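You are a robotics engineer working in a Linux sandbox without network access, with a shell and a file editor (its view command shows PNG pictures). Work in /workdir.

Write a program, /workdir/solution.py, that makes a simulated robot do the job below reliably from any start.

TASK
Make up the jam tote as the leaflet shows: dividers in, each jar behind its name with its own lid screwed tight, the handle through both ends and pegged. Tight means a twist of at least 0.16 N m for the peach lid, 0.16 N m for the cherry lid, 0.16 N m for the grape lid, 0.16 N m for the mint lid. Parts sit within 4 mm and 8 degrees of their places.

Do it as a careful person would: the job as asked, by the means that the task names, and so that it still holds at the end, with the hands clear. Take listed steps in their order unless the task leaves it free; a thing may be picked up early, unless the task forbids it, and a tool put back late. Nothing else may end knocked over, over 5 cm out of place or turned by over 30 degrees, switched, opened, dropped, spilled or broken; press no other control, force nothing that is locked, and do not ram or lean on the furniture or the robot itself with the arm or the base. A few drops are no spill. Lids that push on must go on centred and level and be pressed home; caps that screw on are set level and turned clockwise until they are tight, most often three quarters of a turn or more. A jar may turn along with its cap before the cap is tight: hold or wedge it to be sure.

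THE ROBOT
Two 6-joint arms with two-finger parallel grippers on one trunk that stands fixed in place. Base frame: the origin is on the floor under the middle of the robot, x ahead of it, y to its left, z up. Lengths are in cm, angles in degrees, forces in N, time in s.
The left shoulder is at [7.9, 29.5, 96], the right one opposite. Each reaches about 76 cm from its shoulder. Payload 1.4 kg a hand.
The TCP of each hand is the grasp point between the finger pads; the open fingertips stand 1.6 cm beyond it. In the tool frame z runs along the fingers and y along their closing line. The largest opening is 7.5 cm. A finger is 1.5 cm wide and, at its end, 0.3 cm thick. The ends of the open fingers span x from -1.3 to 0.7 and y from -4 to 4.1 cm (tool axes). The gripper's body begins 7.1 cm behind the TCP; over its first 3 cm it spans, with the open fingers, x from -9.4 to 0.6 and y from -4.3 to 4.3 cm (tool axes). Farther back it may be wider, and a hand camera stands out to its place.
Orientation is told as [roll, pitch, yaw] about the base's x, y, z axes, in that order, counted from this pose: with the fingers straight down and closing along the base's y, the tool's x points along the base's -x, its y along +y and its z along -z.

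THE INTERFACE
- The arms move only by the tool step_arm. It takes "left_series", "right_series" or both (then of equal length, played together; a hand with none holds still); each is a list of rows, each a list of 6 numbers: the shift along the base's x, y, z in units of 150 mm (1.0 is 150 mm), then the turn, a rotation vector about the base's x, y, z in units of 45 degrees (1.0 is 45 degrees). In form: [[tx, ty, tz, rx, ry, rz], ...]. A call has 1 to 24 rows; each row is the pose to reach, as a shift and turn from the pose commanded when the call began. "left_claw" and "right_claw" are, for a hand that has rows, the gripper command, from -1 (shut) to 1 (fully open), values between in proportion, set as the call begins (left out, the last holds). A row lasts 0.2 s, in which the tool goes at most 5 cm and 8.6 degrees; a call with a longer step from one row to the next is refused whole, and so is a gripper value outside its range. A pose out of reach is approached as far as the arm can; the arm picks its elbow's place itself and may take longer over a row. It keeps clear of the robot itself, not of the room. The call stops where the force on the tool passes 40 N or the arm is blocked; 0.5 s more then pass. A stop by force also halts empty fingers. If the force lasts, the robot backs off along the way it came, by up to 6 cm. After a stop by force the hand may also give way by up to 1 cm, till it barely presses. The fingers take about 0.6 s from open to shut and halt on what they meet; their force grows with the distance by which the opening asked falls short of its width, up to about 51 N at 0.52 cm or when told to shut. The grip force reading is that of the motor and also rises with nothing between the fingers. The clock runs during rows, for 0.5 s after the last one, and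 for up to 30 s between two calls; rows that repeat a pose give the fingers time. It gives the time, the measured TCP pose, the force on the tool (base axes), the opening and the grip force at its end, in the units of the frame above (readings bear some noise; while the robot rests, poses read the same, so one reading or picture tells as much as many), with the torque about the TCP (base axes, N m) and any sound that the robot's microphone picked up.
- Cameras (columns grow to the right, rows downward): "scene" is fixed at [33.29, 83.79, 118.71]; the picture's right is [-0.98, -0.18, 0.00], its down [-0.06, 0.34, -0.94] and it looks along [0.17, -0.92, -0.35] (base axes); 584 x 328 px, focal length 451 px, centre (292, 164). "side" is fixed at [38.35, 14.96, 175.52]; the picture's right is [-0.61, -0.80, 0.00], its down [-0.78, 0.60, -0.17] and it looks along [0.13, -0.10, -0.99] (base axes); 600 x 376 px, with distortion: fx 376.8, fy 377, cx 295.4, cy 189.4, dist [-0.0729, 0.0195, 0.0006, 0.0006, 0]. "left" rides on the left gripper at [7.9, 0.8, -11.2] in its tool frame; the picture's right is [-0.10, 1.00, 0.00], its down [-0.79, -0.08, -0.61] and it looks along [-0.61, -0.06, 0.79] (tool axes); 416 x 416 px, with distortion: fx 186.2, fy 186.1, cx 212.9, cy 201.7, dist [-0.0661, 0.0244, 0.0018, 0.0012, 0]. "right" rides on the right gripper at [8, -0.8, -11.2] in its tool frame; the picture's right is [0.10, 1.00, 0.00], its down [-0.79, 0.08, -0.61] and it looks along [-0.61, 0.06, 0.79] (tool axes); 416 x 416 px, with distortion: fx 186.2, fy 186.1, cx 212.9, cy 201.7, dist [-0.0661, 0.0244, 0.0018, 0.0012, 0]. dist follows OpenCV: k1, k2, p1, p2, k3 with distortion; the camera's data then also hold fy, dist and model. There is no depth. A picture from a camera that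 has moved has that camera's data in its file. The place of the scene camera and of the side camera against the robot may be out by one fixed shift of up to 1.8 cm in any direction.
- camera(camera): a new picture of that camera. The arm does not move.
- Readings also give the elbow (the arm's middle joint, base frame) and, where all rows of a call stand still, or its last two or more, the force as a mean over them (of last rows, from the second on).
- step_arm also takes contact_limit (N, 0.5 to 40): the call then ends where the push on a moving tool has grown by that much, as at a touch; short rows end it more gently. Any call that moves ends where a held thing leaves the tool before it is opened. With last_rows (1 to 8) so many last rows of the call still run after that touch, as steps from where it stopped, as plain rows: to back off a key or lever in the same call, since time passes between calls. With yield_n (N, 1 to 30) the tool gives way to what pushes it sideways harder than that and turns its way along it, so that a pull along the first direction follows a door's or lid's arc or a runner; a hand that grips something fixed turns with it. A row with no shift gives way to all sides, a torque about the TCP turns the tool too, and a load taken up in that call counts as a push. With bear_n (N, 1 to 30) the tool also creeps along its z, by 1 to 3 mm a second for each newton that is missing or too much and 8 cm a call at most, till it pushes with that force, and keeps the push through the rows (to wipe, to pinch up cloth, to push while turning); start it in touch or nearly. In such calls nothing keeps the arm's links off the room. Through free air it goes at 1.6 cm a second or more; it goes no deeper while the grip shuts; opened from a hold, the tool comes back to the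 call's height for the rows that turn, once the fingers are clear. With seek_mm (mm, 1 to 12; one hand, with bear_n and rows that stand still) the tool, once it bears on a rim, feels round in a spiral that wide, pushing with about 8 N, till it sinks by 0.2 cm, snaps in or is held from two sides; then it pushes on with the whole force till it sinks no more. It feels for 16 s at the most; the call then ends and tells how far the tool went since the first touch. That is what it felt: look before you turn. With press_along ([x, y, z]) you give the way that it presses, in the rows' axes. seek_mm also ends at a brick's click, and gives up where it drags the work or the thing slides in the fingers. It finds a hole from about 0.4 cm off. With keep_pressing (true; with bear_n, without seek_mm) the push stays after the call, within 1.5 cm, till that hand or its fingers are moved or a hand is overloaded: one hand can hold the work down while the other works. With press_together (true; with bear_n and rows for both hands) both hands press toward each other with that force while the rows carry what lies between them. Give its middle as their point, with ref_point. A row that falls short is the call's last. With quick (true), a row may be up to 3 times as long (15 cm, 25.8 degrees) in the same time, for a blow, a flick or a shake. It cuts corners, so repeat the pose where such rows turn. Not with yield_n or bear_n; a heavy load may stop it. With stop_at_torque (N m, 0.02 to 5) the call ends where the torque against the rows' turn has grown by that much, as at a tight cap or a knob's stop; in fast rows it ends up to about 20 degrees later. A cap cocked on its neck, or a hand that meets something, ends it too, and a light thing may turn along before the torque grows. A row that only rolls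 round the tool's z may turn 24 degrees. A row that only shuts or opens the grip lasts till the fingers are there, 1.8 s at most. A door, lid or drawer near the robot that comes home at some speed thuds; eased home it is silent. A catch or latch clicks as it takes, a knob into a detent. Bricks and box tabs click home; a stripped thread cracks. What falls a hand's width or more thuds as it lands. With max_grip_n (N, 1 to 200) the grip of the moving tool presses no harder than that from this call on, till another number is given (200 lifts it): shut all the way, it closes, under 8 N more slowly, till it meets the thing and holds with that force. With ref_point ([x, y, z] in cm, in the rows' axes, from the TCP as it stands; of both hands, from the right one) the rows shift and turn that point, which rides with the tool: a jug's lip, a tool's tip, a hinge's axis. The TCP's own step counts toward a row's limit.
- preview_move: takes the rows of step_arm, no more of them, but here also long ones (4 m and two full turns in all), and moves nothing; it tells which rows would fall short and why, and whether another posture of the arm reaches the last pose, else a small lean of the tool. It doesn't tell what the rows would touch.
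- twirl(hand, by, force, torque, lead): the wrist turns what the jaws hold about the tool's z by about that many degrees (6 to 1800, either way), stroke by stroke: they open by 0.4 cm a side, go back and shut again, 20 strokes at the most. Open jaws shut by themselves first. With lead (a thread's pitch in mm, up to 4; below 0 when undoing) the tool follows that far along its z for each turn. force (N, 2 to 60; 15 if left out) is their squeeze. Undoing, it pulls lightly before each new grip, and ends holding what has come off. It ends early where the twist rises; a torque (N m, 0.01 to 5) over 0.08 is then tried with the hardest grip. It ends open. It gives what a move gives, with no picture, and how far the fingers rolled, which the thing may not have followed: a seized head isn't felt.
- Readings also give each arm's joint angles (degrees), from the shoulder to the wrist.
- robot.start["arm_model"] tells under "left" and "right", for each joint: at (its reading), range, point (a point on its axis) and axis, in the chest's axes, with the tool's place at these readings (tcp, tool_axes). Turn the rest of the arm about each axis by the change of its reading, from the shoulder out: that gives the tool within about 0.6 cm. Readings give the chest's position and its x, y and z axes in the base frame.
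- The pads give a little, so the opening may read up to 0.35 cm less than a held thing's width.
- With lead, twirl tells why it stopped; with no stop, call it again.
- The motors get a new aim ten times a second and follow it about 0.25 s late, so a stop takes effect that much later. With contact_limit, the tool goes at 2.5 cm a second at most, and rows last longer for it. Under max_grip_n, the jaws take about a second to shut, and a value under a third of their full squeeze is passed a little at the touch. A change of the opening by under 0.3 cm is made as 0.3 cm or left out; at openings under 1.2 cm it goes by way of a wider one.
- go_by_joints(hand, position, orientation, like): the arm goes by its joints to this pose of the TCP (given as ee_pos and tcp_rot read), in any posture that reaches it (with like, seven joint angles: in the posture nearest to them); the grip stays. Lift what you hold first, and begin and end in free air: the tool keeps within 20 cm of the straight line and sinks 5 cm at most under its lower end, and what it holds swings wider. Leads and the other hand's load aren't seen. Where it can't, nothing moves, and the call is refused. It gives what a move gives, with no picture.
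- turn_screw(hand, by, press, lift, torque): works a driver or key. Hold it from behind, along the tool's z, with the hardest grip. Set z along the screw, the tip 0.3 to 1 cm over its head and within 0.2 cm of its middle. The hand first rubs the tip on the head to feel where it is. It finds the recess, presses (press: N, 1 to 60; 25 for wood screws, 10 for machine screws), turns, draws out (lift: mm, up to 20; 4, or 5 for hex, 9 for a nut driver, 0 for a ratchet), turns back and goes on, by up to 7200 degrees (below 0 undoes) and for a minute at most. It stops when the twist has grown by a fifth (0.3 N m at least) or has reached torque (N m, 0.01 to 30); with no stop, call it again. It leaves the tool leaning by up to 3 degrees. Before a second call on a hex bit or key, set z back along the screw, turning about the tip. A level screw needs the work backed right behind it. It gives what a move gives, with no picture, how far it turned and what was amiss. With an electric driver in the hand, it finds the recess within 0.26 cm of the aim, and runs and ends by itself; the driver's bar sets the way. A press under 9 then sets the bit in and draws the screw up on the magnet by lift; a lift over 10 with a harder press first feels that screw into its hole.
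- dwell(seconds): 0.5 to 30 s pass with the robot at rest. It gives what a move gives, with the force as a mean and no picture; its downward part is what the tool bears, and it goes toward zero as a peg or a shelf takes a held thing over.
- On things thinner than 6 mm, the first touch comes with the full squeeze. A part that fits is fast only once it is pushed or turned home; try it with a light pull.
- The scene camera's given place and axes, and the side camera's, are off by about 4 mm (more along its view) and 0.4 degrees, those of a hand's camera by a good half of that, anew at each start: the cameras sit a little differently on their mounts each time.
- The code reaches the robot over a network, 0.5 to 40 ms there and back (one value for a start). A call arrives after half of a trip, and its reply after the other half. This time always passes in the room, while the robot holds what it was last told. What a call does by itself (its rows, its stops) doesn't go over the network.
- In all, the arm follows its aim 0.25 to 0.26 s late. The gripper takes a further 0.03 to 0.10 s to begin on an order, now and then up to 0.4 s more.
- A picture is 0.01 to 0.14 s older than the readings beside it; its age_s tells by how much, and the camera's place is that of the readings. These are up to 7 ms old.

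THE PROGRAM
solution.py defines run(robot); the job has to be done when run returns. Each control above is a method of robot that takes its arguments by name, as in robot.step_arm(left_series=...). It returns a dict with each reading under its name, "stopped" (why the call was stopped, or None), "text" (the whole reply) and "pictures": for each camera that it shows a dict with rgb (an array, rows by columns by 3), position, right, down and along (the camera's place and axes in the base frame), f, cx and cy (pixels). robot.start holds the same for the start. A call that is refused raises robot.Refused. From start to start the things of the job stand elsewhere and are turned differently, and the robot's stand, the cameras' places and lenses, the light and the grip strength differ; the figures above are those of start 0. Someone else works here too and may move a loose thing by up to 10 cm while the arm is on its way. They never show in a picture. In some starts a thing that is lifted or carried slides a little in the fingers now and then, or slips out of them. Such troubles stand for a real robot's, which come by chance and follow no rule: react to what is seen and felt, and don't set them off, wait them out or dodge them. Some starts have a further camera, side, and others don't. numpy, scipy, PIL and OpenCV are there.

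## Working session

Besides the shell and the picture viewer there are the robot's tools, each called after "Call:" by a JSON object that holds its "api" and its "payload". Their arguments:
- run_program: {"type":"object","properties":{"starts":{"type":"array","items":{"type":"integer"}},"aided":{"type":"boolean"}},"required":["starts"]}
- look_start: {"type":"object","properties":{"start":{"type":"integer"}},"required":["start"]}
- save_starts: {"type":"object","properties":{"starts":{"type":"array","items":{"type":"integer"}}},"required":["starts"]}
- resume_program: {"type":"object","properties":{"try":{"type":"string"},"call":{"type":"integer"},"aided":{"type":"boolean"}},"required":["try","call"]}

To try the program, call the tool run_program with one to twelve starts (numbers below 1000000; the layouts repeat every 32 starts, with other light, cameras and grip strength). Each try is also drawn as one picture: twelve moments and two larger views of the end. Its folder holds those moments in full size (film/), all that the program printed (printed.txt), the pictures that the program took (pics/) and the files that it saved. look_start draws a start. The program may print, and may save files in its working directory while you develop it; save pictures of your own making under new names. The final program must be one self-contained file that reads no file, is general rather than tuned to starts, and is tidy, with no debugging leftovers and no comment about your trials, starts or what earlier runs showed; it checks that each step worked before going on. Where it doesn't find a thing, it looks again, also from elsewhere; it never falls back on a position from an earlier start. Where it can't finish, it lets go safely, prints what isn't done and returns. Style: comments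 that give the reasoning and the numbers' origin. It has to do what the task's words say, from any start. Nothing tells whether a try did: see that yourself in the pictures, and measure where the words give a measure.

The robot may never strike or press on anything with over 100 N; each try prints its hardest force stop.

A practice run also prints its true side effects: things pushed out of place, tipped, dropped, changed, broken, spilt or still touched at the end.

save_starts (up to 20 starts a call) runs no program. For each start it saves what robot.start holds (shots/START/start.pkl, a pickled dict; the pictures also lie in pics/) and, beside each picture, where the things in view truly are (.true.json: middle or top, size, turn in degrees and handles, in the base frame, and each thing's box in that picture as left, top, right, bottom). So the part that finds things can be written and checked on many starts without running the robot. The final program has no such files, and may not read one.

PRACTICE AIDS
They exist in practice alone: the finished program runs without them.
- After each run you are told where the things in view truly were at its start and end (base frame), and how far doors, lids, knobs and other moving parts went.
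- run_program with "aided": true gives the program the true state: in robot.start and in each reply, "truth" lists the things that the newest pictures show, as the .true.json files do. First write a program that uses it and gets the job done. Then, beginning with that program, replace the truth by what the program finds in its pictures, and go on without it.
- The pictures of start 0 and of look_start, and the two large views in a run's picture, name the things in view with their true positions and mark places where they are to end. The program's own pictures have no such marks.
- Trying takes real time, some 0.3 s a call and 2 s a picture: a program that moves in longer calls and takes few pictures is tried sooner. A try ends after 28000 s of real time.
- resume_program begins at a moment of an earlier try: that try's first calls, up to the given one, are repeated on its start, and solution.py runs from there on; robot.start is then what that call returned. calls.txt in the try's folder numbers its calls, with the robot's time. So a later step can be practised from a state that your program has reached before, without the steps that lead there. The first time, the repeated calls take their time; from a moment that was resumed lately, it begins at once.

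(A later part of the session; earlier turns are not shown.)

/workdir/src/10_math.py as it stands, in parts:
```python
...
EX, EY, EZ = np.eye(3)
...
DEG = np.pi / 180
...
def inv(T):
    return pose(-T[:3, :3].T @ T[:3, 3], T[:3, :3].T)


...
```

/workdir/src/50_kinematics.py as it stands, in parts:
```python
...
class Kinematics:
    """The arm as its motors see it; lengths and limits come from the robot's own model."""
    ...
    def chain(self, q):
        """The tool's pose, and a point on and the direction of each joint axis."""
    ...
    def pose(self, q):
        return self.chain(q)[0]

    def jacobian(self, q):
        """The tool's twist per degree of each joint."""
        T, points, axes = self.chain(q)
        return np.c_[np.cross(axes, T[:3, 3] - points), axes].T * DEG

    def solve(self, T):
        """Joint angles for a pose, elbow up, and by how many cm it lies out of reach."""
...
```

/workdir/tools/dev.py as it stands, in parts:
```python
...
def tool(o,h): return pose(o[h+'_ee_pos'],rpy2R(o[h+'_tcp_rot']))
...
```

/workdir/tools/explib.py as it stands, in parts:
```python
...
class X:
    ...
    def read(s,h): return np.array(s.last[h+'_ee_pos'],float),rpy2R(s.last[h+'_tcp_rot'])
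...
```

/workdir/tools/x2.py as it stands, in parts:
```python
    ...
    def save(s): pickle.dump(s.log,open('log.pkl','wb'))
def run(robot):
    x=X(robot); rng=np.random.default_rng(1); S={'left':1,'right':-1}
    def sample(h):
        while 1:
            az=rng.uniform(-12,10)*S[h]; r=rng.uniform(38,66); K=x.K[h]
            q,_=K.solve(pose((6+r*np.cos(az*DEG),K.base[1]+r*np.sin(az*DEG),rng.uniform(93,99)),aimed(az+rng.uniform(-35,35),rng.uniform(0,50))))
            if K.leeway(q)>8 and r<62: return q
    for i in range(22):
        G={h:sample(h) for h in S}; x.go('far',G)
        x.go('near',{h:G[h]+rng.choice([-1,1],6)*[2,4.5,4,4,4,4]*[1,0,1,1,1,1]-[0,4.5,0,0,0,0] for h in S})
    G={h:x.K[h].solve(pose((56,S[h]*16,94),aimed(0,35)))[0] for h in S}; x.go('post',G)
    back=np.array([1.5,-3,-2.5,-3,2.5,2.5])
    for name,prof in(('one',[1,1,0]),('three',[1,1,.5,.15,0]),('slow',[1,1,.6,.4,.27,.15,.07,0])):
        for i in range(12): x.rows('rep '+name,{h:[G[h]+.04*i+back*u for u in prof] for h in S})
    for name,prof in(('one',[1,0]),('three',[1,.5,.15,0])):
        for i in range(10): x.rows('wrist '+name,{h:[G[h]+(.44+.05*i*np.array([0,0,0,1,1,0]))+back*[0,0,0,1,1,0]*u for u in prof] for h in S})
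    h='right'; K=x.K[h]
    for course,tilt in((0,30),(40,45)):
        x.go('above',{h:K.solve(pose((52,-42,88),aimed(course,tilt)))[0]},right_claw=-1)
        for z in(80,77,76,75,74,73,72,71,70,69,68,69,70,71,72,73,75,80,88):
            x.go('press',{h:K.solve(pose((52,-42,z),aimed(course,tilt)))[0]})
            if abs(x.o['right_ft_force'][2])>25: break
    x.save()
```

Call:
{"api": "run_program", "payload": {"starts": [0,1,2]}}

```text
start 0: the program crashed; ended at 72 s after 46 calls; force stops 0; side effects: none; picture: runs/009_start0/film.png
truly, at the start (base frame, cm): divider middle [45.5, 13.5, 76.4], turned -90.0 degrees; divider middle [45.5, 8.5, 76.4], turned -90.0 degrees; peach jam jar middle [61.0, 28.5, 77.4], turned -90.0 degrees; cherry jam jar middle [45.0, 28.5, 77.4], turned -90.0 degrees; grape jam jar middle [53.0, 23.0, 77.4], turned -90.0 degrees; mint jam jar middle [67.5, 22.5, 77.4], turned -90.0 degrees; handle bar middle [67.5, 2.0, 76.6], turned -90.0 degrees; handle peg middle [45.5, 2.2, 76.6], turned -90.0 degrees; handle peg middle [45.5, -2.2, 76.6], turned -90.0 degrees; peach lid middle [53.0, -11.0, 75.4], turned -90.0 degrees; cherry lid middle [61.0, -16.5, 75.4], turned -90.0 degrees; grape lid middle [46.4, -9.5, 75.4], turned -173.0 degrees; mint lid middle [45.5, -16.8, 75.4], turned -90.0 degrees; wooden tote middle [56.0, 6.0, 81.1], turned -90.0 degrees; prep board middle [56.0, 6.0, 75.4], turned -90.0 degrees; orange t-shirt middle [61.1, 49.3, 77.2], its own corners (two of the hem, then the upper outer ends) [[61.6, 41.4, 74.1], [60.7, 48.6, 74.1], [70.9, 54.2, 74.1], [53.4, 43.8, 74.1]], the middle of its top edge [63.3, 57.7, 74.5], 21% lying open
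truly, at the end (base frame, cm): divider middle [45.5, 13.5, 76.4], turned -90.0 degrees; divider middle [45.5, 8.5, 76.4], turned -90.0 degrees; peach jam jar middle [61.0, 28.5, 77.4], turned -90.0 degrees; cherry jam jar middle [45.0, 28.5, 77.4], turned -90.0 degrees; grape jam jar middle [53.0, 23.0, 77.4], turned -90.0 degrees; mint jam jar middle [67.5, 22.5, 77.4], turned -90.0 degrees; handle bar middle [67.5, 2.0, 76.6], turned -90.0 degrees; handle peg middle [45.5, 2.2, 76.6], turned -90.0 degrees; handle peg middle [45.5, -2.2, 76.6], turned -90.0 degrees; peach lid middle [53.0, -11.0, 75.4], turned -90.0 degrees; cherry lid middle [61.0, -16.5, 75.4], turned -90.0 degrees; grape lid middle [46.4, -9.5, 75.4], turned -173.0 degrees; mint lid middle [45.5, -16.8, 75.4], turned -90.0 degrees; wooden tote middle [56.0, 6.0, 81.1], turned -90.0 degrees; prep board middle [56.0, 6.0, 75.4], turned -90.0 degrees; jam tote leaflet middle [87.5, 0.1, 87.3], turned -99.0 degrees
Traceback (most recent call last):
  File "solution.py", line 236, in run
    for i in range(12): x.rows('rep '+name,{h:[G[h]+.04*i+back*u for u in prof] for h in S})
                        ~~~~~~^^^^^^^^^^^^^^^^^^^^^^^^^^^^^^^^^^^^^^^^^^^^^^^^^^^^^^^^^^^^^^
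  File "solution.py", line 214, in rows
    s.o=s.r.step_arm(**kw)
        ~~~~~~~~~~~~^^^^^^
Refused: row 1 steps farther than a row can; nothing moved

start 1: the program crashed; ended at 73 s after 46 calls; force stops 0; side effects: none; picture: runs/009_start1/film.png
truly, at the start (base frame, cm): divider middle [45.5, 3.5, 76.4], turned -90.0 degrees; divider middle [45.5, -1.5, 76.4], turned -90.0 degrees; peach jam jar middle [61.0, 18.5, 77.4], turned -90.0 degrees; cherry jam jar middle [43.7, 17.3, 77.4], turned -106.0 degrees; grape jam jar middle [53.0, 13.0, 77.4], turned -90.0 degrees; mint jam jar middle [67.5, 12.5, 77.4], turned -90.0 degrees; handle bar middle [67.5, -8.0, 76.6], turned -90.0 degrees; handle peg middle [45.5, -7.8, 76.6], turned -90.0 degrees; handle peg middle [45.5, -12.2, 76.6], turned -90.0 degrees; peach lid middle [53.0, -21.0, 75.4], turned -90.0 degrees; cherry lid middle [61.0, -26.5, 75.4], turned -90.0 degrees; grape lid middle [44.5, -19.0, 75.4], turned -90.0 degrees; mint lid middle [45.5, -26.8, 75.4], turned -90.0 degrees; wooden tote middle [56.0, -4.0, 81.1], turned -90.0 degrees; prep board middle [56.0, -4.0, 75.4], turned -90.0 degrees; orange t-shirt middle [61.1, 39.3, 77.2], its own corners (two of the hem, then the upper outer ends) [[61.6, 31.4, 74.1], [60.7, 38.6, 74.1], [70.9, 44.2, 74.1], [53.4, 33.8, 74.1]], the middle of its top edge [63.3, 47.7, 74.5], 21% lying open
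truly, at the end (base frame, cm): divider middle [45.5, 3.5, 76.4], turned -90.0 degrees; divider middle [45.5, -1.5, 76.4], turned -90.0 degrees; peach jam jar middle [61.0, 18.5, 77.4], turned -90.0 degrees; cherry jam jar middle [43.7, 17.3, 77.4], turned -106.0 degrees; grape jam jar middle [53.0, 13.0, 77.4], turned -90.0 degrees; mint jam jar middle [67.5, 12.5, 77.4], turned -90.0 degrees; handle bar middle [67.5, -8.0, 76.6], turned -90.0 degrees; handle peg middle [45.5, -7.8, 76.6], turned -90.0 degrees; handle peg middle [45.5, -12.2, 76.6], turned -90.0 degrees; peach lid middle [53.0, -21.0, 75.4], turned -90.0 degrees; cherry lid middle [61.0, -26.5, 75.4], turned -90.0 degrees; grape lid middle [44.5, -19.0, 75.4], turned -90.0 degrees; mint lid middle [45.5, -26.8, 75.4], turned -90.0 degrees; wooden tote middle [56.0, -4.0, 81.1], turned -90.0 degrees; prep board middle [56.0, -4.0, 75.4], turned -90.0 degrees; orange t-shirt middle [61.1, 39.3, 77.2], its own corners (two of the hem, then the upper outer ends) [[61.6, 31.4, 74.1], [60.7, 38.6, 74.1], [70.9, 44.2, 74.1], [53.4, 33.8, 74.1]], the middle of its top edge [63.3, 47.7, 74.5], 21% lying open
Traceback (most recent call last):
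  File "solution.py", line 236, in run
    for i in range(12): x.rows('rep '+name,{h:[G[h]+.04*i+back*u for u in prof] for h in S})
                        ~~~~~~^^^^^^^^^^^^^^^^^^^^^^^^^^^^^^^^^^^^^^^^^^^^^^^^^^^^^^^^^^^^^^
  File "solution.py", line 214, in rows
    s.o=s.r.step_arm(**kw)
        ~~~~~~~~~~~~^^^^^^
Refused: row 1 steps farther than a row can; nothing moved

start 2: the program crashed; ended at 73 s after 46 calls; force stops 0; side effects: none; picture: runs/009_start2/film.png
truly, at the start (base frame, cm): divider middle [45.5, 3.5, 76.4], turned -90.0 degrees; divider middle [45.5, -1.5, 76.4], turned -90.0 degrees; peach jam jar middle [61.0, 18.5, 77.4], turned -90.0 degrees; cherry jam jar middle [45.0, 18.5, 77.4], turned -90.0 degrees; grape jam jar middle [53.1, 11.4, 77.4], turned 81.0 degrees; mint jam jar middle [67.5, 12.5, 77.4], turned -90.0 degrees; handle bar middle [67.5, -8.0, 76.6], turned -90.0 degrees; handle peg middle [45.5, -7.8, 76.6], turned -90.0 degrees; handle peg middle [45.5, -12.2, 76.6], turned -90.0 degrees; peach lid middle [53.0, -21.0, 75.4], turned -90.0 degrees; cherry lid middle [61.0, -26.5, 75.4], turned -90.0 degrees; grape lid middle [46.1, -20.1, 75.4], turned 139.0 degrees; mint lid middle [45.5, -26.8, 75.4], turned -90.0 degrees; wooden tote middle [56.0, -4.0, 81.1], turned -90.0 degrees; prep board middle [56.0, -4.0, 75.4], turned -90.0 degrees; orange t-shirt middle [61.1, 39.3, 77.2], its own corners (two of the hem, then the upper outer ends) [[61.6, 31.4, 74.1], [60.7, 38.6, 74.1], [70.9, 44.2, 74.1], [53.4, 33.8, 74.1]], the middle of its top edge [63.3, 47.7, 74.5], 21% lying open
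truly, at the end (base frame, cm): divider middle [45.5, 3.5, 76.4], turned -90.0 degrees; divider middle [45.5, -1.5, 76.4], turned -90.0 degrees; peach jam jar middle [61.0, 18.5, 77.4], turned -90.0 degrees; cherry jam jar middle [45.0, 18.5, 77.4], turned -90.0 degrees; grape jam jar middle [53.1, 11.4, 77.4], turned 81.0 degrees; mint jam jar middle [67.5, 12.5, 77.4], turned -90.0 degrees; handle bar middle [67.5, -8.0, 76.6], turned -90.0 degrees; handle peg middle [45.5, -7.8, 76.6], turned -90.0 degrees; handle peg middle [45.5, -12.2, 76.6], turned -90.0 degrees; peach lid middle [53.0, -21.0, 75.4], turned -90.0 degrees; cherry lid middle [61.0, -26.5, 75.4], turned -90.0 degrees; grape lid middle [46.1, -20.1, 75.4], turned 139.0 degrees; mint lid middle [45.5, -26.8, 75.4], turned -90.0 degrees; wooden tote middle [56.0, -4.0, 81.1], turned -90.0 degrees; prep board middle [56.0, -4.0, 75.4], turned -90.0 degrees; orange t-shirt middle [61.1, 39.3, 77.2], its own corners (two of the hem, then the upper outer ends) [[61.6, 31.4, 74.1], [60.7, 38.6, 74.1], [70.9, 44.2, 74.1], [53.4, 33.8, 74.1]], the middle of its top edge [63.3, 47.7, 74.5], 21% lying open
Traceback (most recent call last):
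  File "solution.py", line 236, in run
    for i in range(12): x.rows('rep '+name,{h:[G[h]+.04*i+back*u for u in prof] for h in S})
                        ~~~~~~^^^^^^^^^^^^^^^^^^^^^^^^^^^^^^^^^^^^^^^^^^^^^^^^^^^^^^^^^^^^^^
  File "solution.py", line 214, in rows
    s.o=s.r.step_arm(**kw)
        ~~~~~~~~~~~~^^^^^^
Refused: row 1 steps farther than a row can; nothing moved
```

```bash
cd /workdir; sed -i 's/back=np.array(\[1.5,-3,-2.5,-3,2.5,2.5\])/back=np.array([1.5,-4,2.5,-3.2,2.5,2.5])/; s/^    x.save()/    x.save()/; s/^def run(robot):/def run(robot):\n    global x\n    try: work(robot)\n    except Exception as e: print("ERR",repr(e))\n    x.save()\ndef work(robot):\n    global x/' tools/x2.py; cat src/10_math.py src/50_kinematics.py tools/x2.py > solution.py
```

```text
(no output)
```

Call:
{"api": "run_program", "payload": {"starts": [0,1,2]}}

```text
start 0: the program ran to its end; ended at 175 s after 122 calls; force stops 0; side effects: none; picture: runs/010_start0/film.png
truly, at the start (base frame, cm): divider middle [45.5, 13.5, 76.4], turned -90.0 degrees; divider middle [45.5, 8.5, 76.4], turned -90.0 degrees; peach jam jar middle [61.0, 28.5, 77.4], turned -90.0 degrees; cherry jam jar middle [45.0, 28.5, 77.4], turned -90.0 degrees; grape jam jar middle [53.0, 23.0, 77.4], turned -90.0 degrees; mint jam jar middle [67.5, 22.5, 77.4], turned -90.0 degrees; handle bar middle [67.5, 2.0, 76.6], turned -90.0 degrees; handle peg middle [45.5, 2.2, 76.6], turned -90.0 degrees; handle peg middle [45.5, -2.2, 76.6], turned -90.0 degrees; peach lid middle [53.0, -11.0, 75.4], turned -90.0 degrees; cherry lid middle [61.0, -16.5, 75.4], turned -90.0 degrees; grape lid middle [46.4, -9.5, 75.4], turned -173.0 degrees; mint lid middle [45.5, -16.8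, 75.4], turned -90.0 degrees; wooden tote middle [56.0, 6.0, 81.1], turned -90.0 degrees; prep board middle [56.0, 6.0, 75.4], turned -90.0 degrees; orange t-shirt middle [61.1, 49.3, 77.2], its own corners (two of the hem, then the upper outer ends) [[61.6, 41.4, 74.1], [60.7, 48.6, 74.1], [70.9, 54.2, 74.1], [53.4, 43.8, 74.1]], the middle of its top edge [63.3, 57.7, 74.5], 21% lying open
truly, at the end (base frame, cm): divider middle [45.5, 13.5, 76.4], turned -90.0 degrees; divider middle [45.5, 8.5, 76.4], turned -90.0 degrees; peach jam jar middle [61.0, 28.5, 77.4], turned -90.0 degrees; cherry jam jar middle [45.0, 28.5, 77.4], turned -90.0 degrees; grape jam jar middle [53.0, 23.0, 77.4], turned -90.0 degrees; mint jam jar middle [67.5, 22.5, 77.4], turned -90.0 degrees; handle bar middle [67.5, 2.0, 76.6], turned -90.0 degrees; handle peg middle [45.5, 2.2, 76.6], turned -90.0 degrees; handle peg middle [45.5, -2.2, 76.6], turned -90.0 degrees; peach lid middle [53.0, -11.0, 75.4], turned -90.0 degrees; cherry lid middle [61.0, -16.5, 75.4], turned -90.0 degrees; grape lid middle [46.4, -9.5, 75.4], turned -173.0 degrees; mint lid middle [45.5, -16.8, 75.4], turned -90.0 degrees; wooden tote middle [56.0, 6.0, 81.1], turned -90.0 degrees; prep board middle [56.0, 6.0, 75.4], turned -90.0 degrees; jam tote leaflet middle [87.5, 0.1, 87.3], turned -99.0 degrees

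start 1: the program ran to its end; ended at 180 s after 123 calls; force stops 0; side effects: none; picture: runs/010_start1/film.png
truly, at the start (base frame, cm): divider middle [45.5, 3.5, 76.4], turned -90.0 degrees; divider middle [45.5, -1.5, 76.4], turned -90.0 degrees; peach jam jar middle [61.0, 18.5, 77.4], turned -90.0 degrees; cherry jam jar middle [43.7, 17.3, 77.4], turned -106.0 degrees; grape jam jar middle [53.0, 13.0, 77.4], turned -90.0 degrees; mint jam jar middle [67.5, 12.5, 77.4], turned -90.0 degrees; handle bar middle [67.5, -8.0, 76.6], turned -90.0 degrees; handle peg middle [45.5, -7.8, 76.6], turned -90.0 degrees; handle peg middle [45.5, -12.2, 76.6], turned -90.0 degrees; peach lid middle [53.0, -21.0, 75.4], turned -90.0 degrees; cherry lid middle [61.0, -26.5, 75.4], turned -90.0 degrees; grape lid middle [44.5, -19.0, 75.4], turned -90.0 degrees; mint lid middle [45.5, -26.8, 75.4], turned -90.0 degrees; wooden tote middle [56.0, -4.0, 81.1], turned -90.0 degrees; prep board middle [56.0, -4.0, 75.4], turned -90.0 degrees; orange t-shirt middle [61.1, 39.3, 77.2], its own corners (two of the hem, then the upper outer ends) [[61.6, 31.4, 74.1], [60.7, 38.6, 74.1], [70.9, 44.2, 74.1], [53.4, 33.8, 74.1]], the middle of its top edge [63.3, 47.7, 74.5], 21% lying open
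truly, at the end (base frame, cm): divider middle [45.5, 3.5, 76.4], turned -90.0 degrees; divider middle [45.5, -1.5, 76.4], turned -90.0 degrees; peach jam jar middle [61.0, 18.5, 77.4], turned -90.0 degrees; cherry jam jar middle [43.7, 17.3, 77.4], turned -106.0 degrees; grape jam jar middle [53.0, 13.0, 77.4], turned -90.0 degrees; mint jam jar middle [67.5, 12.5, 77.4], turned -90.0 degrees; handle bar middle [67.5, -8.0, 76.6], turned -90.0 degrees; handle peg middle [45.5, -7.8, 76.6], turned -90.0 degrees; handle peg middle [45.5, -12.2, 76.6], turned -90.0 degrees; peach lid middle [53.0, -21.0, 75.4], turned -90.0 degrees; cherry lid middle [61.0, -26.5, 75.4], turned -90.0 degrees; grape lid middle [44.5, -19.0, 75.4], turned -90.0 degrees; mint lid middle [45.5, -26.8, 75.4], turned -90.0 degrees; wooden tote middle [56.0, -4.0, 81.1], turned -90.0 degrees; prep board middle [56.0, -4.0, 75.4], turned -90.0 degrees; orange t-shirt middle [61.1, 39.3, 77.2], its own corners (two of the hem, then the upper outer ends) [[61.6, 31.4, 74.1], [60.7, 38.6, 74.1], [70.9, 44.2, 74.1], [53.4, 33.8, 74.1]], the middle of its top edge [63.3, 47.7, 74.5], 21% lying open

start 2: the program ran to its end; ended at 176 s after 120 calls; force stops 0; side effects: none; picture: runs/010_start2/film.png
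truly, at the start (base frame, cm): divider middle [45.5, 3.5, 76.4], turned -90.0 degrees; divider middle [45.5, -1.5, 76.4], turned -90.0 degrees; peach jam jar middle [61.0, 18.5, 77.4], turned -90.0 degrees; cherry jam jar middle [45.0, 18.5, 77.4], turned -90.0 degrees; grape jam jar middle [53.1, 11.4, 77.4], turned 81.0 degrees; mint jam jar middle [67.5, 12.5, 77.4], turned -90.0 degrees; handle bar middle [67.5, -8.0, 76.6], turned -90.0 degrees; handle peg middle [45.5, -7.8, 76.6], turned -90.0 degrees; handle peg middle [45.5, -12.2, 76.6], turned -90.0 degrees; peach lid middle [53.0, -21.0, 75.4], turned -90.0 degrees; cherry lid middle [61.0, -26.5, 75.4], turned -90.0 degrees; grape lid middle [46.1, -20.1, 75.4], turned 139.0 degrees; mint lid middle [45.5, -26.8, 75.4], turned -90.0 degrees; wooden tote middle [56.0, -4.0, 81.1], turned -90.0 degrees; prep board middle [56.0, -4.0, 75.4], turned -90.0 degrees; orange t-shirt middle [61.1, 39.3, 77.2], its own corners (two of the hem, then the upper outer ends) [[61.6, 31.4, 74.1], [60.7, 38.6, 74.1], [70.9, 44.2, 74.1], [53.4, 33.8, 74.1]], the middle of its top edge [63.3, 47.7, 74.5], 21% lying open
truly, at the end (base frame, cm): divider middle [45.5, 3.5, 76.4], turned -90.0 degrees; divider middle [45.5, -1.5, 76.4], turned -90.0 degrees; peach jam jar middle [61.0, 18.5, 77.4], turned -90.0 degrees; cherry jam jar middle [45.0, 18.5, 77.4], turned -90.0 degrees; grape jam jar middle [53.1, 11.4, 77.4], turned 81.0 degrees; mint jam jar middle [67.5, 12.5, 77.4], turned -90.0 degrees; handle bar middle [67.5, -8.0, 76.6], turned -90.0 degrees; handle peg middle [45.5, -7.8, 76.6], turned -90.0 degrees; handle peg middle [45.5, -12.2, 76.6], turned -90.0 degrees; peach lid middle [53.0, -21.0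, 75.4], turned -90.0 degrees; cherry lid middle [61.0, -26.5, 75.4], turned -90.0 degrees; grape lid middle [46.1, -20.1, 75.4], turned 139.0 degrees; mint lid middle [45.5, -26.8, 75.4], turned -90.0 degrees; wooden tote middle [56.0, -4.0, 81.1], turned -90.0 degrees; prep board middle [56.0, -4.0, 75.4], turned -90.0 degrees; orange t-shirt middle [61.1, 39.3, 77.2], its own corners (two of the hem, then the upper outer ends) [[61.6, 31.4, 74.1], [60.7, 38.6, 74.1], [70.9, 44.2, 74.1], [53.4, 33.8, 74.1]], the middle of its top edge [63.3, 47.7, 74.5], 21% lying open
```

```bash
cd /workdir; cat runs/010_start*/printed.txt; cat > tmp/a2.py <<'E'
exec(open('/workdir/tools/dev.py').read())
def gravity(K,q):
    T,P,A=K.chain(q); pts=[(P[1]+P[2])/2,(P[2]+P[3])/2,P[4],P[5]+7*A[5]]; m=[1.5,1.0,.8,.8]; first=[1,2,3,5]
    return np.array([sum(mm*9.81*np.cross((c-P[j])/100,-EZ)@A[j] for c,mm,f in zip(pts,m,first) if f>=j) for j in range(6)])
for s in(0,1,2):
  L=pickle.load(open(f'runs/010_start{s}/log.pkl','rb')); st=L[0][2]
  for h in('left','right'):
    K=Kinematics(st,h); prev=None; D=[]; R={}
    for tag,Q,o in L[1:]:
        if h not in Q: continue
        q=K.solve(tool(o,h))[0]; c=Q[h][-1]
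        if tag in('far','near') and prev is not None: D.append((c-q,q-prev,gravity(K,q),tag=='near'))
        if tag.startswith(('rep','wrist')): R.setdefault(tag,[]).append((c-q,(K.pose(c)-tool(o,h))[:3,3]))
        if tag=='press' and s==1:
            w=np.r_[np.array(o[h+'_ft_force'])/100,o[h+'_wrist_torque']]; print('  press z',K.pose(c)[2,3].round(1),o[h+'_ee_pos'],'F',o[h+'_ft_force'],'lag',c-q,'tau',-K.jacobian(q).T@w/DEG)
        prev=q
    lag,mv,g,near=map(np.array,zip(*D)); out=[]
    for j in range(6):
        k=np.abs(mv[:,j])>1; d=np.sign(mv[k,j]); A=np.c_[d*0+1,g[k,j],d,d*np.abs(g[k,j])]
        c=np.linalg.solve(A.T@A+np.diag([0,.05,0,.05]),A.T@lag[k,j]); out.append('[%.2f %.2f %.2f %.2f|%.2f]'%(*c,np.std(lag[k,j]-A@c)))
    print(s,h,*out)
    if s==0 and h=='left': print('g range',g.min(0),g.max(0))
    for t,v in R.items():
        a=np.array([x[0] for x in v])[1:]; p=np.array([x[1] for x in v])[1:]; print('    ',t,'lag',a.mean(0),'sd',a.std(0),'pos sd',p.std(0))
E
python3 tmp/a2.py
```

```text
0 left [-0.05 0.00 0.34 0.00|0.12] [1.21 -0.14 1.21 0.03|0.26] [-2.12 0.36 1.15 -0.05|0.63] [0.07 -0.30 1.29 0.17|0.42] [-0.03 -0.42 0.82 0.88|0.23] [-0.08 -0.00 0.98 -0.00|0.19]
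g range [ 0.    5.62  5.23  0.03 -0.13 -0.  ] [ 0.   13.26  6.46  1.33  0.14  0.  ]
     rep one lag [-0.52  1.61 -1.69  1.7  -0.88 -0.97] sd [0.15 0.25 0.42 0.22 0.19 0.1 ] pos sd [0.11 0.1  0.11]
     rep three lag [-0.53  1.63 -1.67  1.47 -0.83 -0.87] sd [0.08 0.2  0.37 0.24 0.07 0.08] pos sd [0.07 0.08 0.07]
     rep slow lag [-0.45  1.86 -2.1   1.79 -0.6  -0.76] sd [0.06 0.13 0.22 0.19 0.11 0.09] pos sd [0.05 0.03 0.09]
     wrist one lag [-0.36  1.74 -1.88  1.88 -0.72 -0.6 ] sd [0.02 0.09 0.21 0.19 0.06 0.04] pos sd [0.04 0.03 0.03]
     wrist three lag [-0.29  1.58 -1.7   1.87 -0.61 -0.52] sd [0.03 0.06 0.09 0.16 0.16 0.04] pos sd [0.06 0.05 0.02]
0 right [0.02 0.00 0.37 0.00|0.12] [0.16 -0.03 0.21 0.13|0.30] [1.71 -0.30 1.68 -0.11|0.44] [-0.27 0.21 1.04 0.06|0.36] [0.08 -1.20 1.03 0.58|0.18] [0.04 -0.00 0.95 0.00|0.18]
     rep one lag [-0.46  1.71 -1.53  1.14 -0.75 -0.76] sd [0.11 0.25 0.38 0.28 0.07 0.17] pos sd [0.06 0.11 0.1 ]
     rep three lag [-0.47  1.43 -1.03  0.83 -0.76 -0.67] sd [0.08 0.11 0.21 0.17 0.1  0.1 ] pos sd [0.05 0.06 0.09]
     rep slow lag [-0.61  1.56 -1.27  0.91 -0.83 -0.59] sd [0.08 0.13 0.3  0.21 0.13 0.1 ] pos sd [0.05 0.06 0.05]
     wrist one lag [-0.52  1.16 -0.35  0.81 -0.77 -0.34] sd [0.05 0.06 0.1  0.15 0.1  0.03] pos sd [0.07 0.04 0.03]
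     wrist three lag [-0.45  1.07 -0.27  1.11 -0.9  -0.29] sd [0.03 0.04 0.08 0.25 0.06 0.04] pos sd [0.09 0.03 0.06]
1 left [-0.04 0.00 0.45 0.00|0.11] [0.14 -0.03 0.71 0.07|0.25] [-0.54 0.07 -1.18 0.36|0.51] [-0.19 0.07 1.09 0.38|0.42] [0.02 -0.40 0.91 0.51|0.17] [-0.03 0.00 0.94 -0.00|0.16]
     rep one lag [-0.44  1.63 -1.57  1.44 -0.94 -0.86] sd [0.03 0.1  0.16 0.26 0.17 0.09] pos sd [0.09 0.06 0.06]
     rep three lag [-0.55  1.78 -1.81  1.52 -0.83 -0.81] sd [0.06 0.19 0.3  0.3  0.14 0.13] pos sd [0.06 0.07 0.1 ]
     rep slow lag [-0.54  2.02 -2.22  1.68 -0.7  -0.76] sd [0.05 0.12 0.17 0.18 0.17 0.08] pos sd [0.07 0.03 0.09]
     wrist one lag [-0.39  1.75 -2.    1.61 -0.58 -0.47] sd [0.04 0.07 0.13 0.07 0.08 0.05] pos sd [0.05 0.04 0.02]
     wrist three lag [-0.29  1.59 -1.72  1.72 -0.64 -0.41] sd [0.03 0.05 0.09 0.19 0.06 0.02] pos sd [0.06 0.04 0.04]
  press z 80.0 [51.19, -41.71, 80.44] F [0.9, 0.2, -0.9] lag [-0.33  1.12 -0.16 -2.6  -0.91 -0.68] tau [-0.17 -0.27  0.04  0.13  0.07 -0.05]
  press z 77.0 [51.89, -41.91, 77.91] F [-0.8, -0.4, 1.8] lag [-0.32  1.48 -0.18 -1.19 -0.91 -0.73] tau [ 0.34  0.72  0.28  0.01 -0.15 -0.01]
  press z 76.0 [52.29, -42.03, 77.31] F [0.8, 0.3, 0.0] lag [-0.31  1.81 -0.02 -0.74 -0.89 -0.67] tau [-0.21  0.11  0.24  0.14  0.07 -0.04]
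  press z 75.0 [52.34, -42.03, 76.3] F [-0.8, 0.2, 1.1] lag [-0.32  1.81 -0.1  -0.56 -0.87 -0.69] tau [ 0.    0.29 -0.07 -0.15 -0.02  0.  ]
  press z 74.0 [52.36, -42.05, 75.28] F [-0.4, 0.2, 0.5] lag [-0.3   1.79 -0.12 -0.52 -0.86 -0.67] tau [ 0.04  0.09 -0.08 -0.11 -0.03 -0.08]
  press z 73.0 [52.48, -42.09, 75.05] F [-3.6, 0.8, 6.2] lag [-0.31  2.85  0.   -1.49 -0.92 -0.71] tau [ 0.13  2.01  0.17 -0.39 -0.   -0.09]
  press z 72.0 [52.49, -42.08, 75.0] F [-5.2, 1.0, 12.1] lag [-0.24  4.32 -0.08 -2.83 -0.66 -0.66] tau [ 0.16  4.38  1.13 -0.27  0.05 -0.03]
  press z 71.0 [52.5, -42.01, 74.94] F [-9.5, 1.7, 18.8] lag [-0.1   5.83 -0.3  -4.07 -0.01 -0.64] tau [ 0.37  6.52  1.21 -0.71  0.1  -0.1 ]
  press z 70.0 [52.53, -41.97, 74.88] F [-14.9, 2.8, 25.7] lag [ 0.08  7.27 -0.37 -5.51  0.68 -0.64] tau [ 0.48  8.5   0.87 -1.42  0.14 -0.12]
  press z 80.0 [51.23, -41.6, 80.4] F [-0.4, 0.2, -0.7] lag [-0.27  1.25 -0.48 -2.24 -0.74 -0.94] tau [-0.01 -0.39 -0.36 -0.15 -0.01 -0.06]
  press z 77.0 [51.94, -41.94, 77.96] F [0.9, -0.4, 0.5] lag [-0.26  1.65 -0.23 -1.07 -0.8  -0.9 ] tau [ 0.12  0.37  0.46  0.21 -0.03 -0.01]
  press z 76.0 [52.23, -42.07, 77.11] F [0.3, 0.7, -0.1] lag [-0.23  1.71 -0.23 -0.37 -0.74 -0.94] tau [-0.31 -0.07 -0.06 -0.04  0.08 -0.06]
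  press z 75.0 [52.34, -42.15, 76.18] F [-0.1, 0.3, 0.7] lag [-0.21  1.68  0.03 -0.54 -0.76 -0.82] tau [-0.13  0.24  0.07 -0.03  0.08 -0.03]
  press z 74.0 [52.34, -42.13, 75.19] F [0.1, -0.3, 1.1] lag [-0.2   1.76 -0.16 -0.36 -0.67 -0.86] tau [ 0.15  0.46  0.28  0.04 -0.01 -0.04]
  press z 73.0 [52.37, -42.14, 74.72] F [-2.5, -0.8, 4.7] lag [-0.09  2.56 -0.38 -0.72 -0.3  -0.91] tau [ 0.68  1.63  0.36 -0.17  0.12 -0.1 ]
  press z 72.0 [52.43, -41.97, 74.59] F [-4.9, -0.6, 9.4] lag [ 0.31  3.53 -0.5  -1.51  1.63 -0.92] tau [ 0.9   3.32  0.72 -0.25  0.45 -0.16]
  press z 71.0 [52.43, -42.02, 74.51] F [-9.0, -1.4, 13.2] lag [ 0.81  4.71 -0.73 -2.37  3.05 -0.9 ] tau [ 1.69  4.28  0.34 -0.71  0.58 -0.22]
  press z 70.0 [52.43, -42.09, 74.39] F [-12.0, -1.0, 19.1] lag [ 1.48  5.72 -0.98 -2.99  4.95 -1.11] tau [ 1.89  6.35  0.73 -0.84  1.13 -0.32]
  press z 69.0 [52.44, -42.12, 74.28] F [-16.0, -3.6, 23.7] lag [ 2.06  6.61 -0.81 -4.31  6.72 -1.45] tau [ 3.56  7.89  0.91 -1.03  1.16 -0.36]
  press z 68.0 [52.46, -42.1, 74.23] F [-20.0, -3.0, 29.7] lag [ 2.24  7.88 -0.77 -5.94  7.43 -1.76] tau [ 3.49  9.48  0.62 -1.72  1.31 -0.38]
1 right [0.03 0.00 0.32 0.00|0.09] [0.19 -0.03 0.30 0.12|0.27] [-2.98 0.45 0.97 0.02|0.30] [0.09 -0.03 1.22 0.15|0.28] [0.04 -1.19 1.18 -0.69|0.20] [0.03 -0.00 1.10 0.00|0.17]
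     rep one lag [-0.46  1.34 -1.11  1.2  -0.73 -0.9 ] sd [0.13 0.18 0.26 0.28 0.16 0.14] pos sd [0.07 0.09 0.07]
     rep three lag [-0.45  1.57 -1.33  1.3  -0.74 -0.75] sd [0.09 0.09 0.17 0.18 0.14 0.08] pos sd [0.05 0.07 0.07]
     rep slow lag [-0.57  1.58 -1.27  1.28 -0.84 -0.69] sd [0.08 0.25 0.33 0.33 0.11 0.06] pos sd [0.04 0.05 0.09]
     wrist one lag [-0.53  1.37 -0.95  1.03 -0.71 -0.45] sd [0.06 0.07 0.12 0.07 0.08 0.04] pos sd [0.05 0.03 0.02]
     wrist three lag [-0.46  1.24 -0.73  1.27 -0.97 -0.46] sd [0.02 0.04 0.06 0.15 0.06 0.03] pos sd [0.06 0.02 0.03]
2 left [-0.03 0.00 0.43 0.00|0.11] [-0.22 0.02 0.54 0.09|0.22] [-1.91 0.29 -0.36 0.24|0.43] [0.12 -0.20 0.98 0.43|0.46] [-0.01 -0.37 1.01 0.41|0.18] [-0.00 -0.00 1.10 -0.00|0.17]
     rep one lag [-0.47  1.7  -1.55  1.37 -1.09 -0.99] sd [0.05 0.16 0.23 0.21 0.1  0.08] pos sd [0.07 0.06 0.07]
     rep three lag [-0.45  1.7  -1.89  1.36 -0.91 -0.82] sd [0.04 0.12 0.21 0.14 0.14 0.16] pos sd [0.05 0.04 0.05]
     rep slow lag [-0.5   1.94 -2.22  1.72 -0.85 -0.85] sd [0.04 0.12 0.15 0.23 0.11 0.11] pos sd [0.1  0.06 0.15]
     wrist one lag [-0.44  1.69 -2.08  1.78 -0.64 -0.67] sd [0.04 0.05 0.09 0.15 0.06 0.07] pos sd [0.05 0.05 0.02]
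     wrist three lag [-0.36  1.58 -1.87  1.79 -0.77 -0.6 ] sd [0.04 0.03 0.06 0.2  0.14 0.05] pos sd [0.06 0.06 0.03]
2 right [-0.02 0.00 0.44 0.00|0.09] [0.52 -0.07 0.41 0.11|0.21] [-0.94 0.14 -0.09 0.19|0.38] [0.11 -0.05 1.17 0.21|0.29] [0.02 -0.95 0.94 1.02|0.17] [0.01 0.00 1.15 0.00|0.16]
     rep one lag [-0.49  1.45 -1.37  1.38 -0.72 -0.86] sd [0.04 0.15 0.28 0.28 0.09 0.1 ] pos sd [0.05 0.05 0.07]
     rep three lag [-0.58  1.43 -1.24  1.16 -0.79 -0.88] sd [0.03 0.12 0.24 0.21 0.09 0.07] pos sd [0.04 0.03 0.05]
     rep slow lag [-0.64  1.63 -1.46  1.25 -0.73 -0.81] sd [0.06 0.13 0.16 0.11 0.1  0.08] pos sd [0.05 0.05 0.06]
     wrist one lag [-0.62  1.35 -0.92  1.09 -0.74 -0.6 ] sd [0.02 0.06 0.11 0.14 0.07 0.05] pos sd [0.07 0.02 0.03]
     wrist three lag [-0.54  1.26 -0.77  1.32 -1.04 -0.57] sd [0.03 0.03 0.07 0.19 0.12 0.04] pos sd [0.08 0.02 0.04]
```

```bash
cd /workdir; cat > tmp/a3.py <<'E'
exec(open('/workdir/tmp/a2.py').read().split('for s in(0,1,2)')[0])
for s in(0,1,2):
  L=pickle.load(open(f'runs/010_start{s}/log.pkl','rb')); st=L[0][2]
  for h in('left','right'):
    K=Kinematics(st,h); prev=None; A=[];Y=[];JJ=[]
    for tag,Q,o in L[1:]:
        if h not in Q: continue
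        q=K.solve(tool(o,h))[0]; c=Q[h][-1]
        if tag in('far','near') and prev is not None:
            g=gravity(K,q); d=np.sign(q-prev); Ji=np.linalg.inv(K.jacobian(q)); Ji[:,3:]=Ji[:,3:]@K.pose(q)[:3,:3]*DEG; v=(Q[h][-1]-Q[h][-3]) if len(Q[h])>2 else q-prev
            for j in range(6):
                if abs(q-prev)[j]>1:
                    e=np.eye(6)[j]; A.append(np.r_[Ji[j],e*g[j],e*d[j],e*d[j]*abs(g[j]),e*v[j]]); Y.append((c-q)[j]); JJ.append(j)
        prev=q
    A=np.array(A);Y=np.array(Y);JJ=np.array(JJ)
    x=np.linalg.solve(A.T@A/.15**2+np.diag(1/np.r_[[.5]*3,[1]*3,[.1]*6,[1]*6,[.1]*6,[.2]*6]**2),A.T@Y/.15**2); r=Y-A@x
    print(s,h,'c',x[:6],'grav',x[7:10],'w',x[12:18],'wl',x[19:22],'v',x[24:],'res',np.array([r[JJ==j].std() for j in range(6)]),st[h+'_tcp_rot'])
E
python3 tmp/a3.py
```

```text
0 left c [-0.19 -0.07  0.24  0.05 -0.23 -0.04] grav [ 0.05 -0.12  0.03] w [ 0.37  0.25 -0.59  0.95  0.58  0.84] wl [0.12 0.24 0.17] v [-0.02 -0.03  0.04  0.11  0.12  0.05] res [0.14 0.25 0.43 0.23 0.19 0.19] [-0.7, -0.1, -0.4]
0 right c [ 0.05 -0.02 -0.2   0.16 -0.03  0.01] grav [-0.02 -0.07  0.33] w [0.52 0.9  1.13 0.92 0.87 0.77] wl [ 0.09 -0.02  0.05] v [-0.09 -0.1   0.03  0.04  0.09  0.05] res [0.1  0.28 0.39 0.32 0.19 0.17] [0.7, 0.4, 0.7]
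1 left c [ 0.04 -0.04  0.06  0.06 -0.18 -0.01] grav [-0.01 -0.03  0.11] w [ 0.58  0.59 -0.67  0.64  0.79  0.89] wl [0.08 0.25 0.33] v [-0.07  0.    0.04  0.12  0.06  0.02] res [0.1  0.24 0.48 0.25 0.15 0.16] [0.3, 1.0, 0.6]
1 right c [ 0.15  0.02  0.03 -0.01 -0.15  0.04] grav [-0.03  0.02  0.07] w [0.36 0.97 0.34 1.04 1.05 0.86] wl [0.08 0.08 0.12] v [-0.02 -0.1   0.06  0.05  0.04  0.07] res [0.09 0.2  0.27 0.26 0.21 0.15] [0.5, -0.1, 0.5]
2 left c [ 0.06 -0.06  0.01  0.04 -0.09  0.06] grav [-0.01 -0.02  0.11] w [ 0.5   0.86 -0.1   0.57  0.82  0.95] wl [0.07 0.18 0.27] v [-0.04 -0.02  0.03  0.14  0.09  0.06] res [0.1  0.21 0.41 0.23 0.16 0.16] [0.1, 0.9, 0.8]
2 right c [ 0.01 -0.02 -0.01  0.06 -0.06  0.02] grav [-0.02 -0.03  0.17] w [ 0.52  0.43 -0.06  0.92  0.81  1.  ] wl [0.12 0.16 0.16] v [-0.05 -0.06  0.06  0.09  0.08  0.04] res [0.08 0.19 0.36 0.22 0.18 0.15] [0.7, 0.3, 0.8]
```

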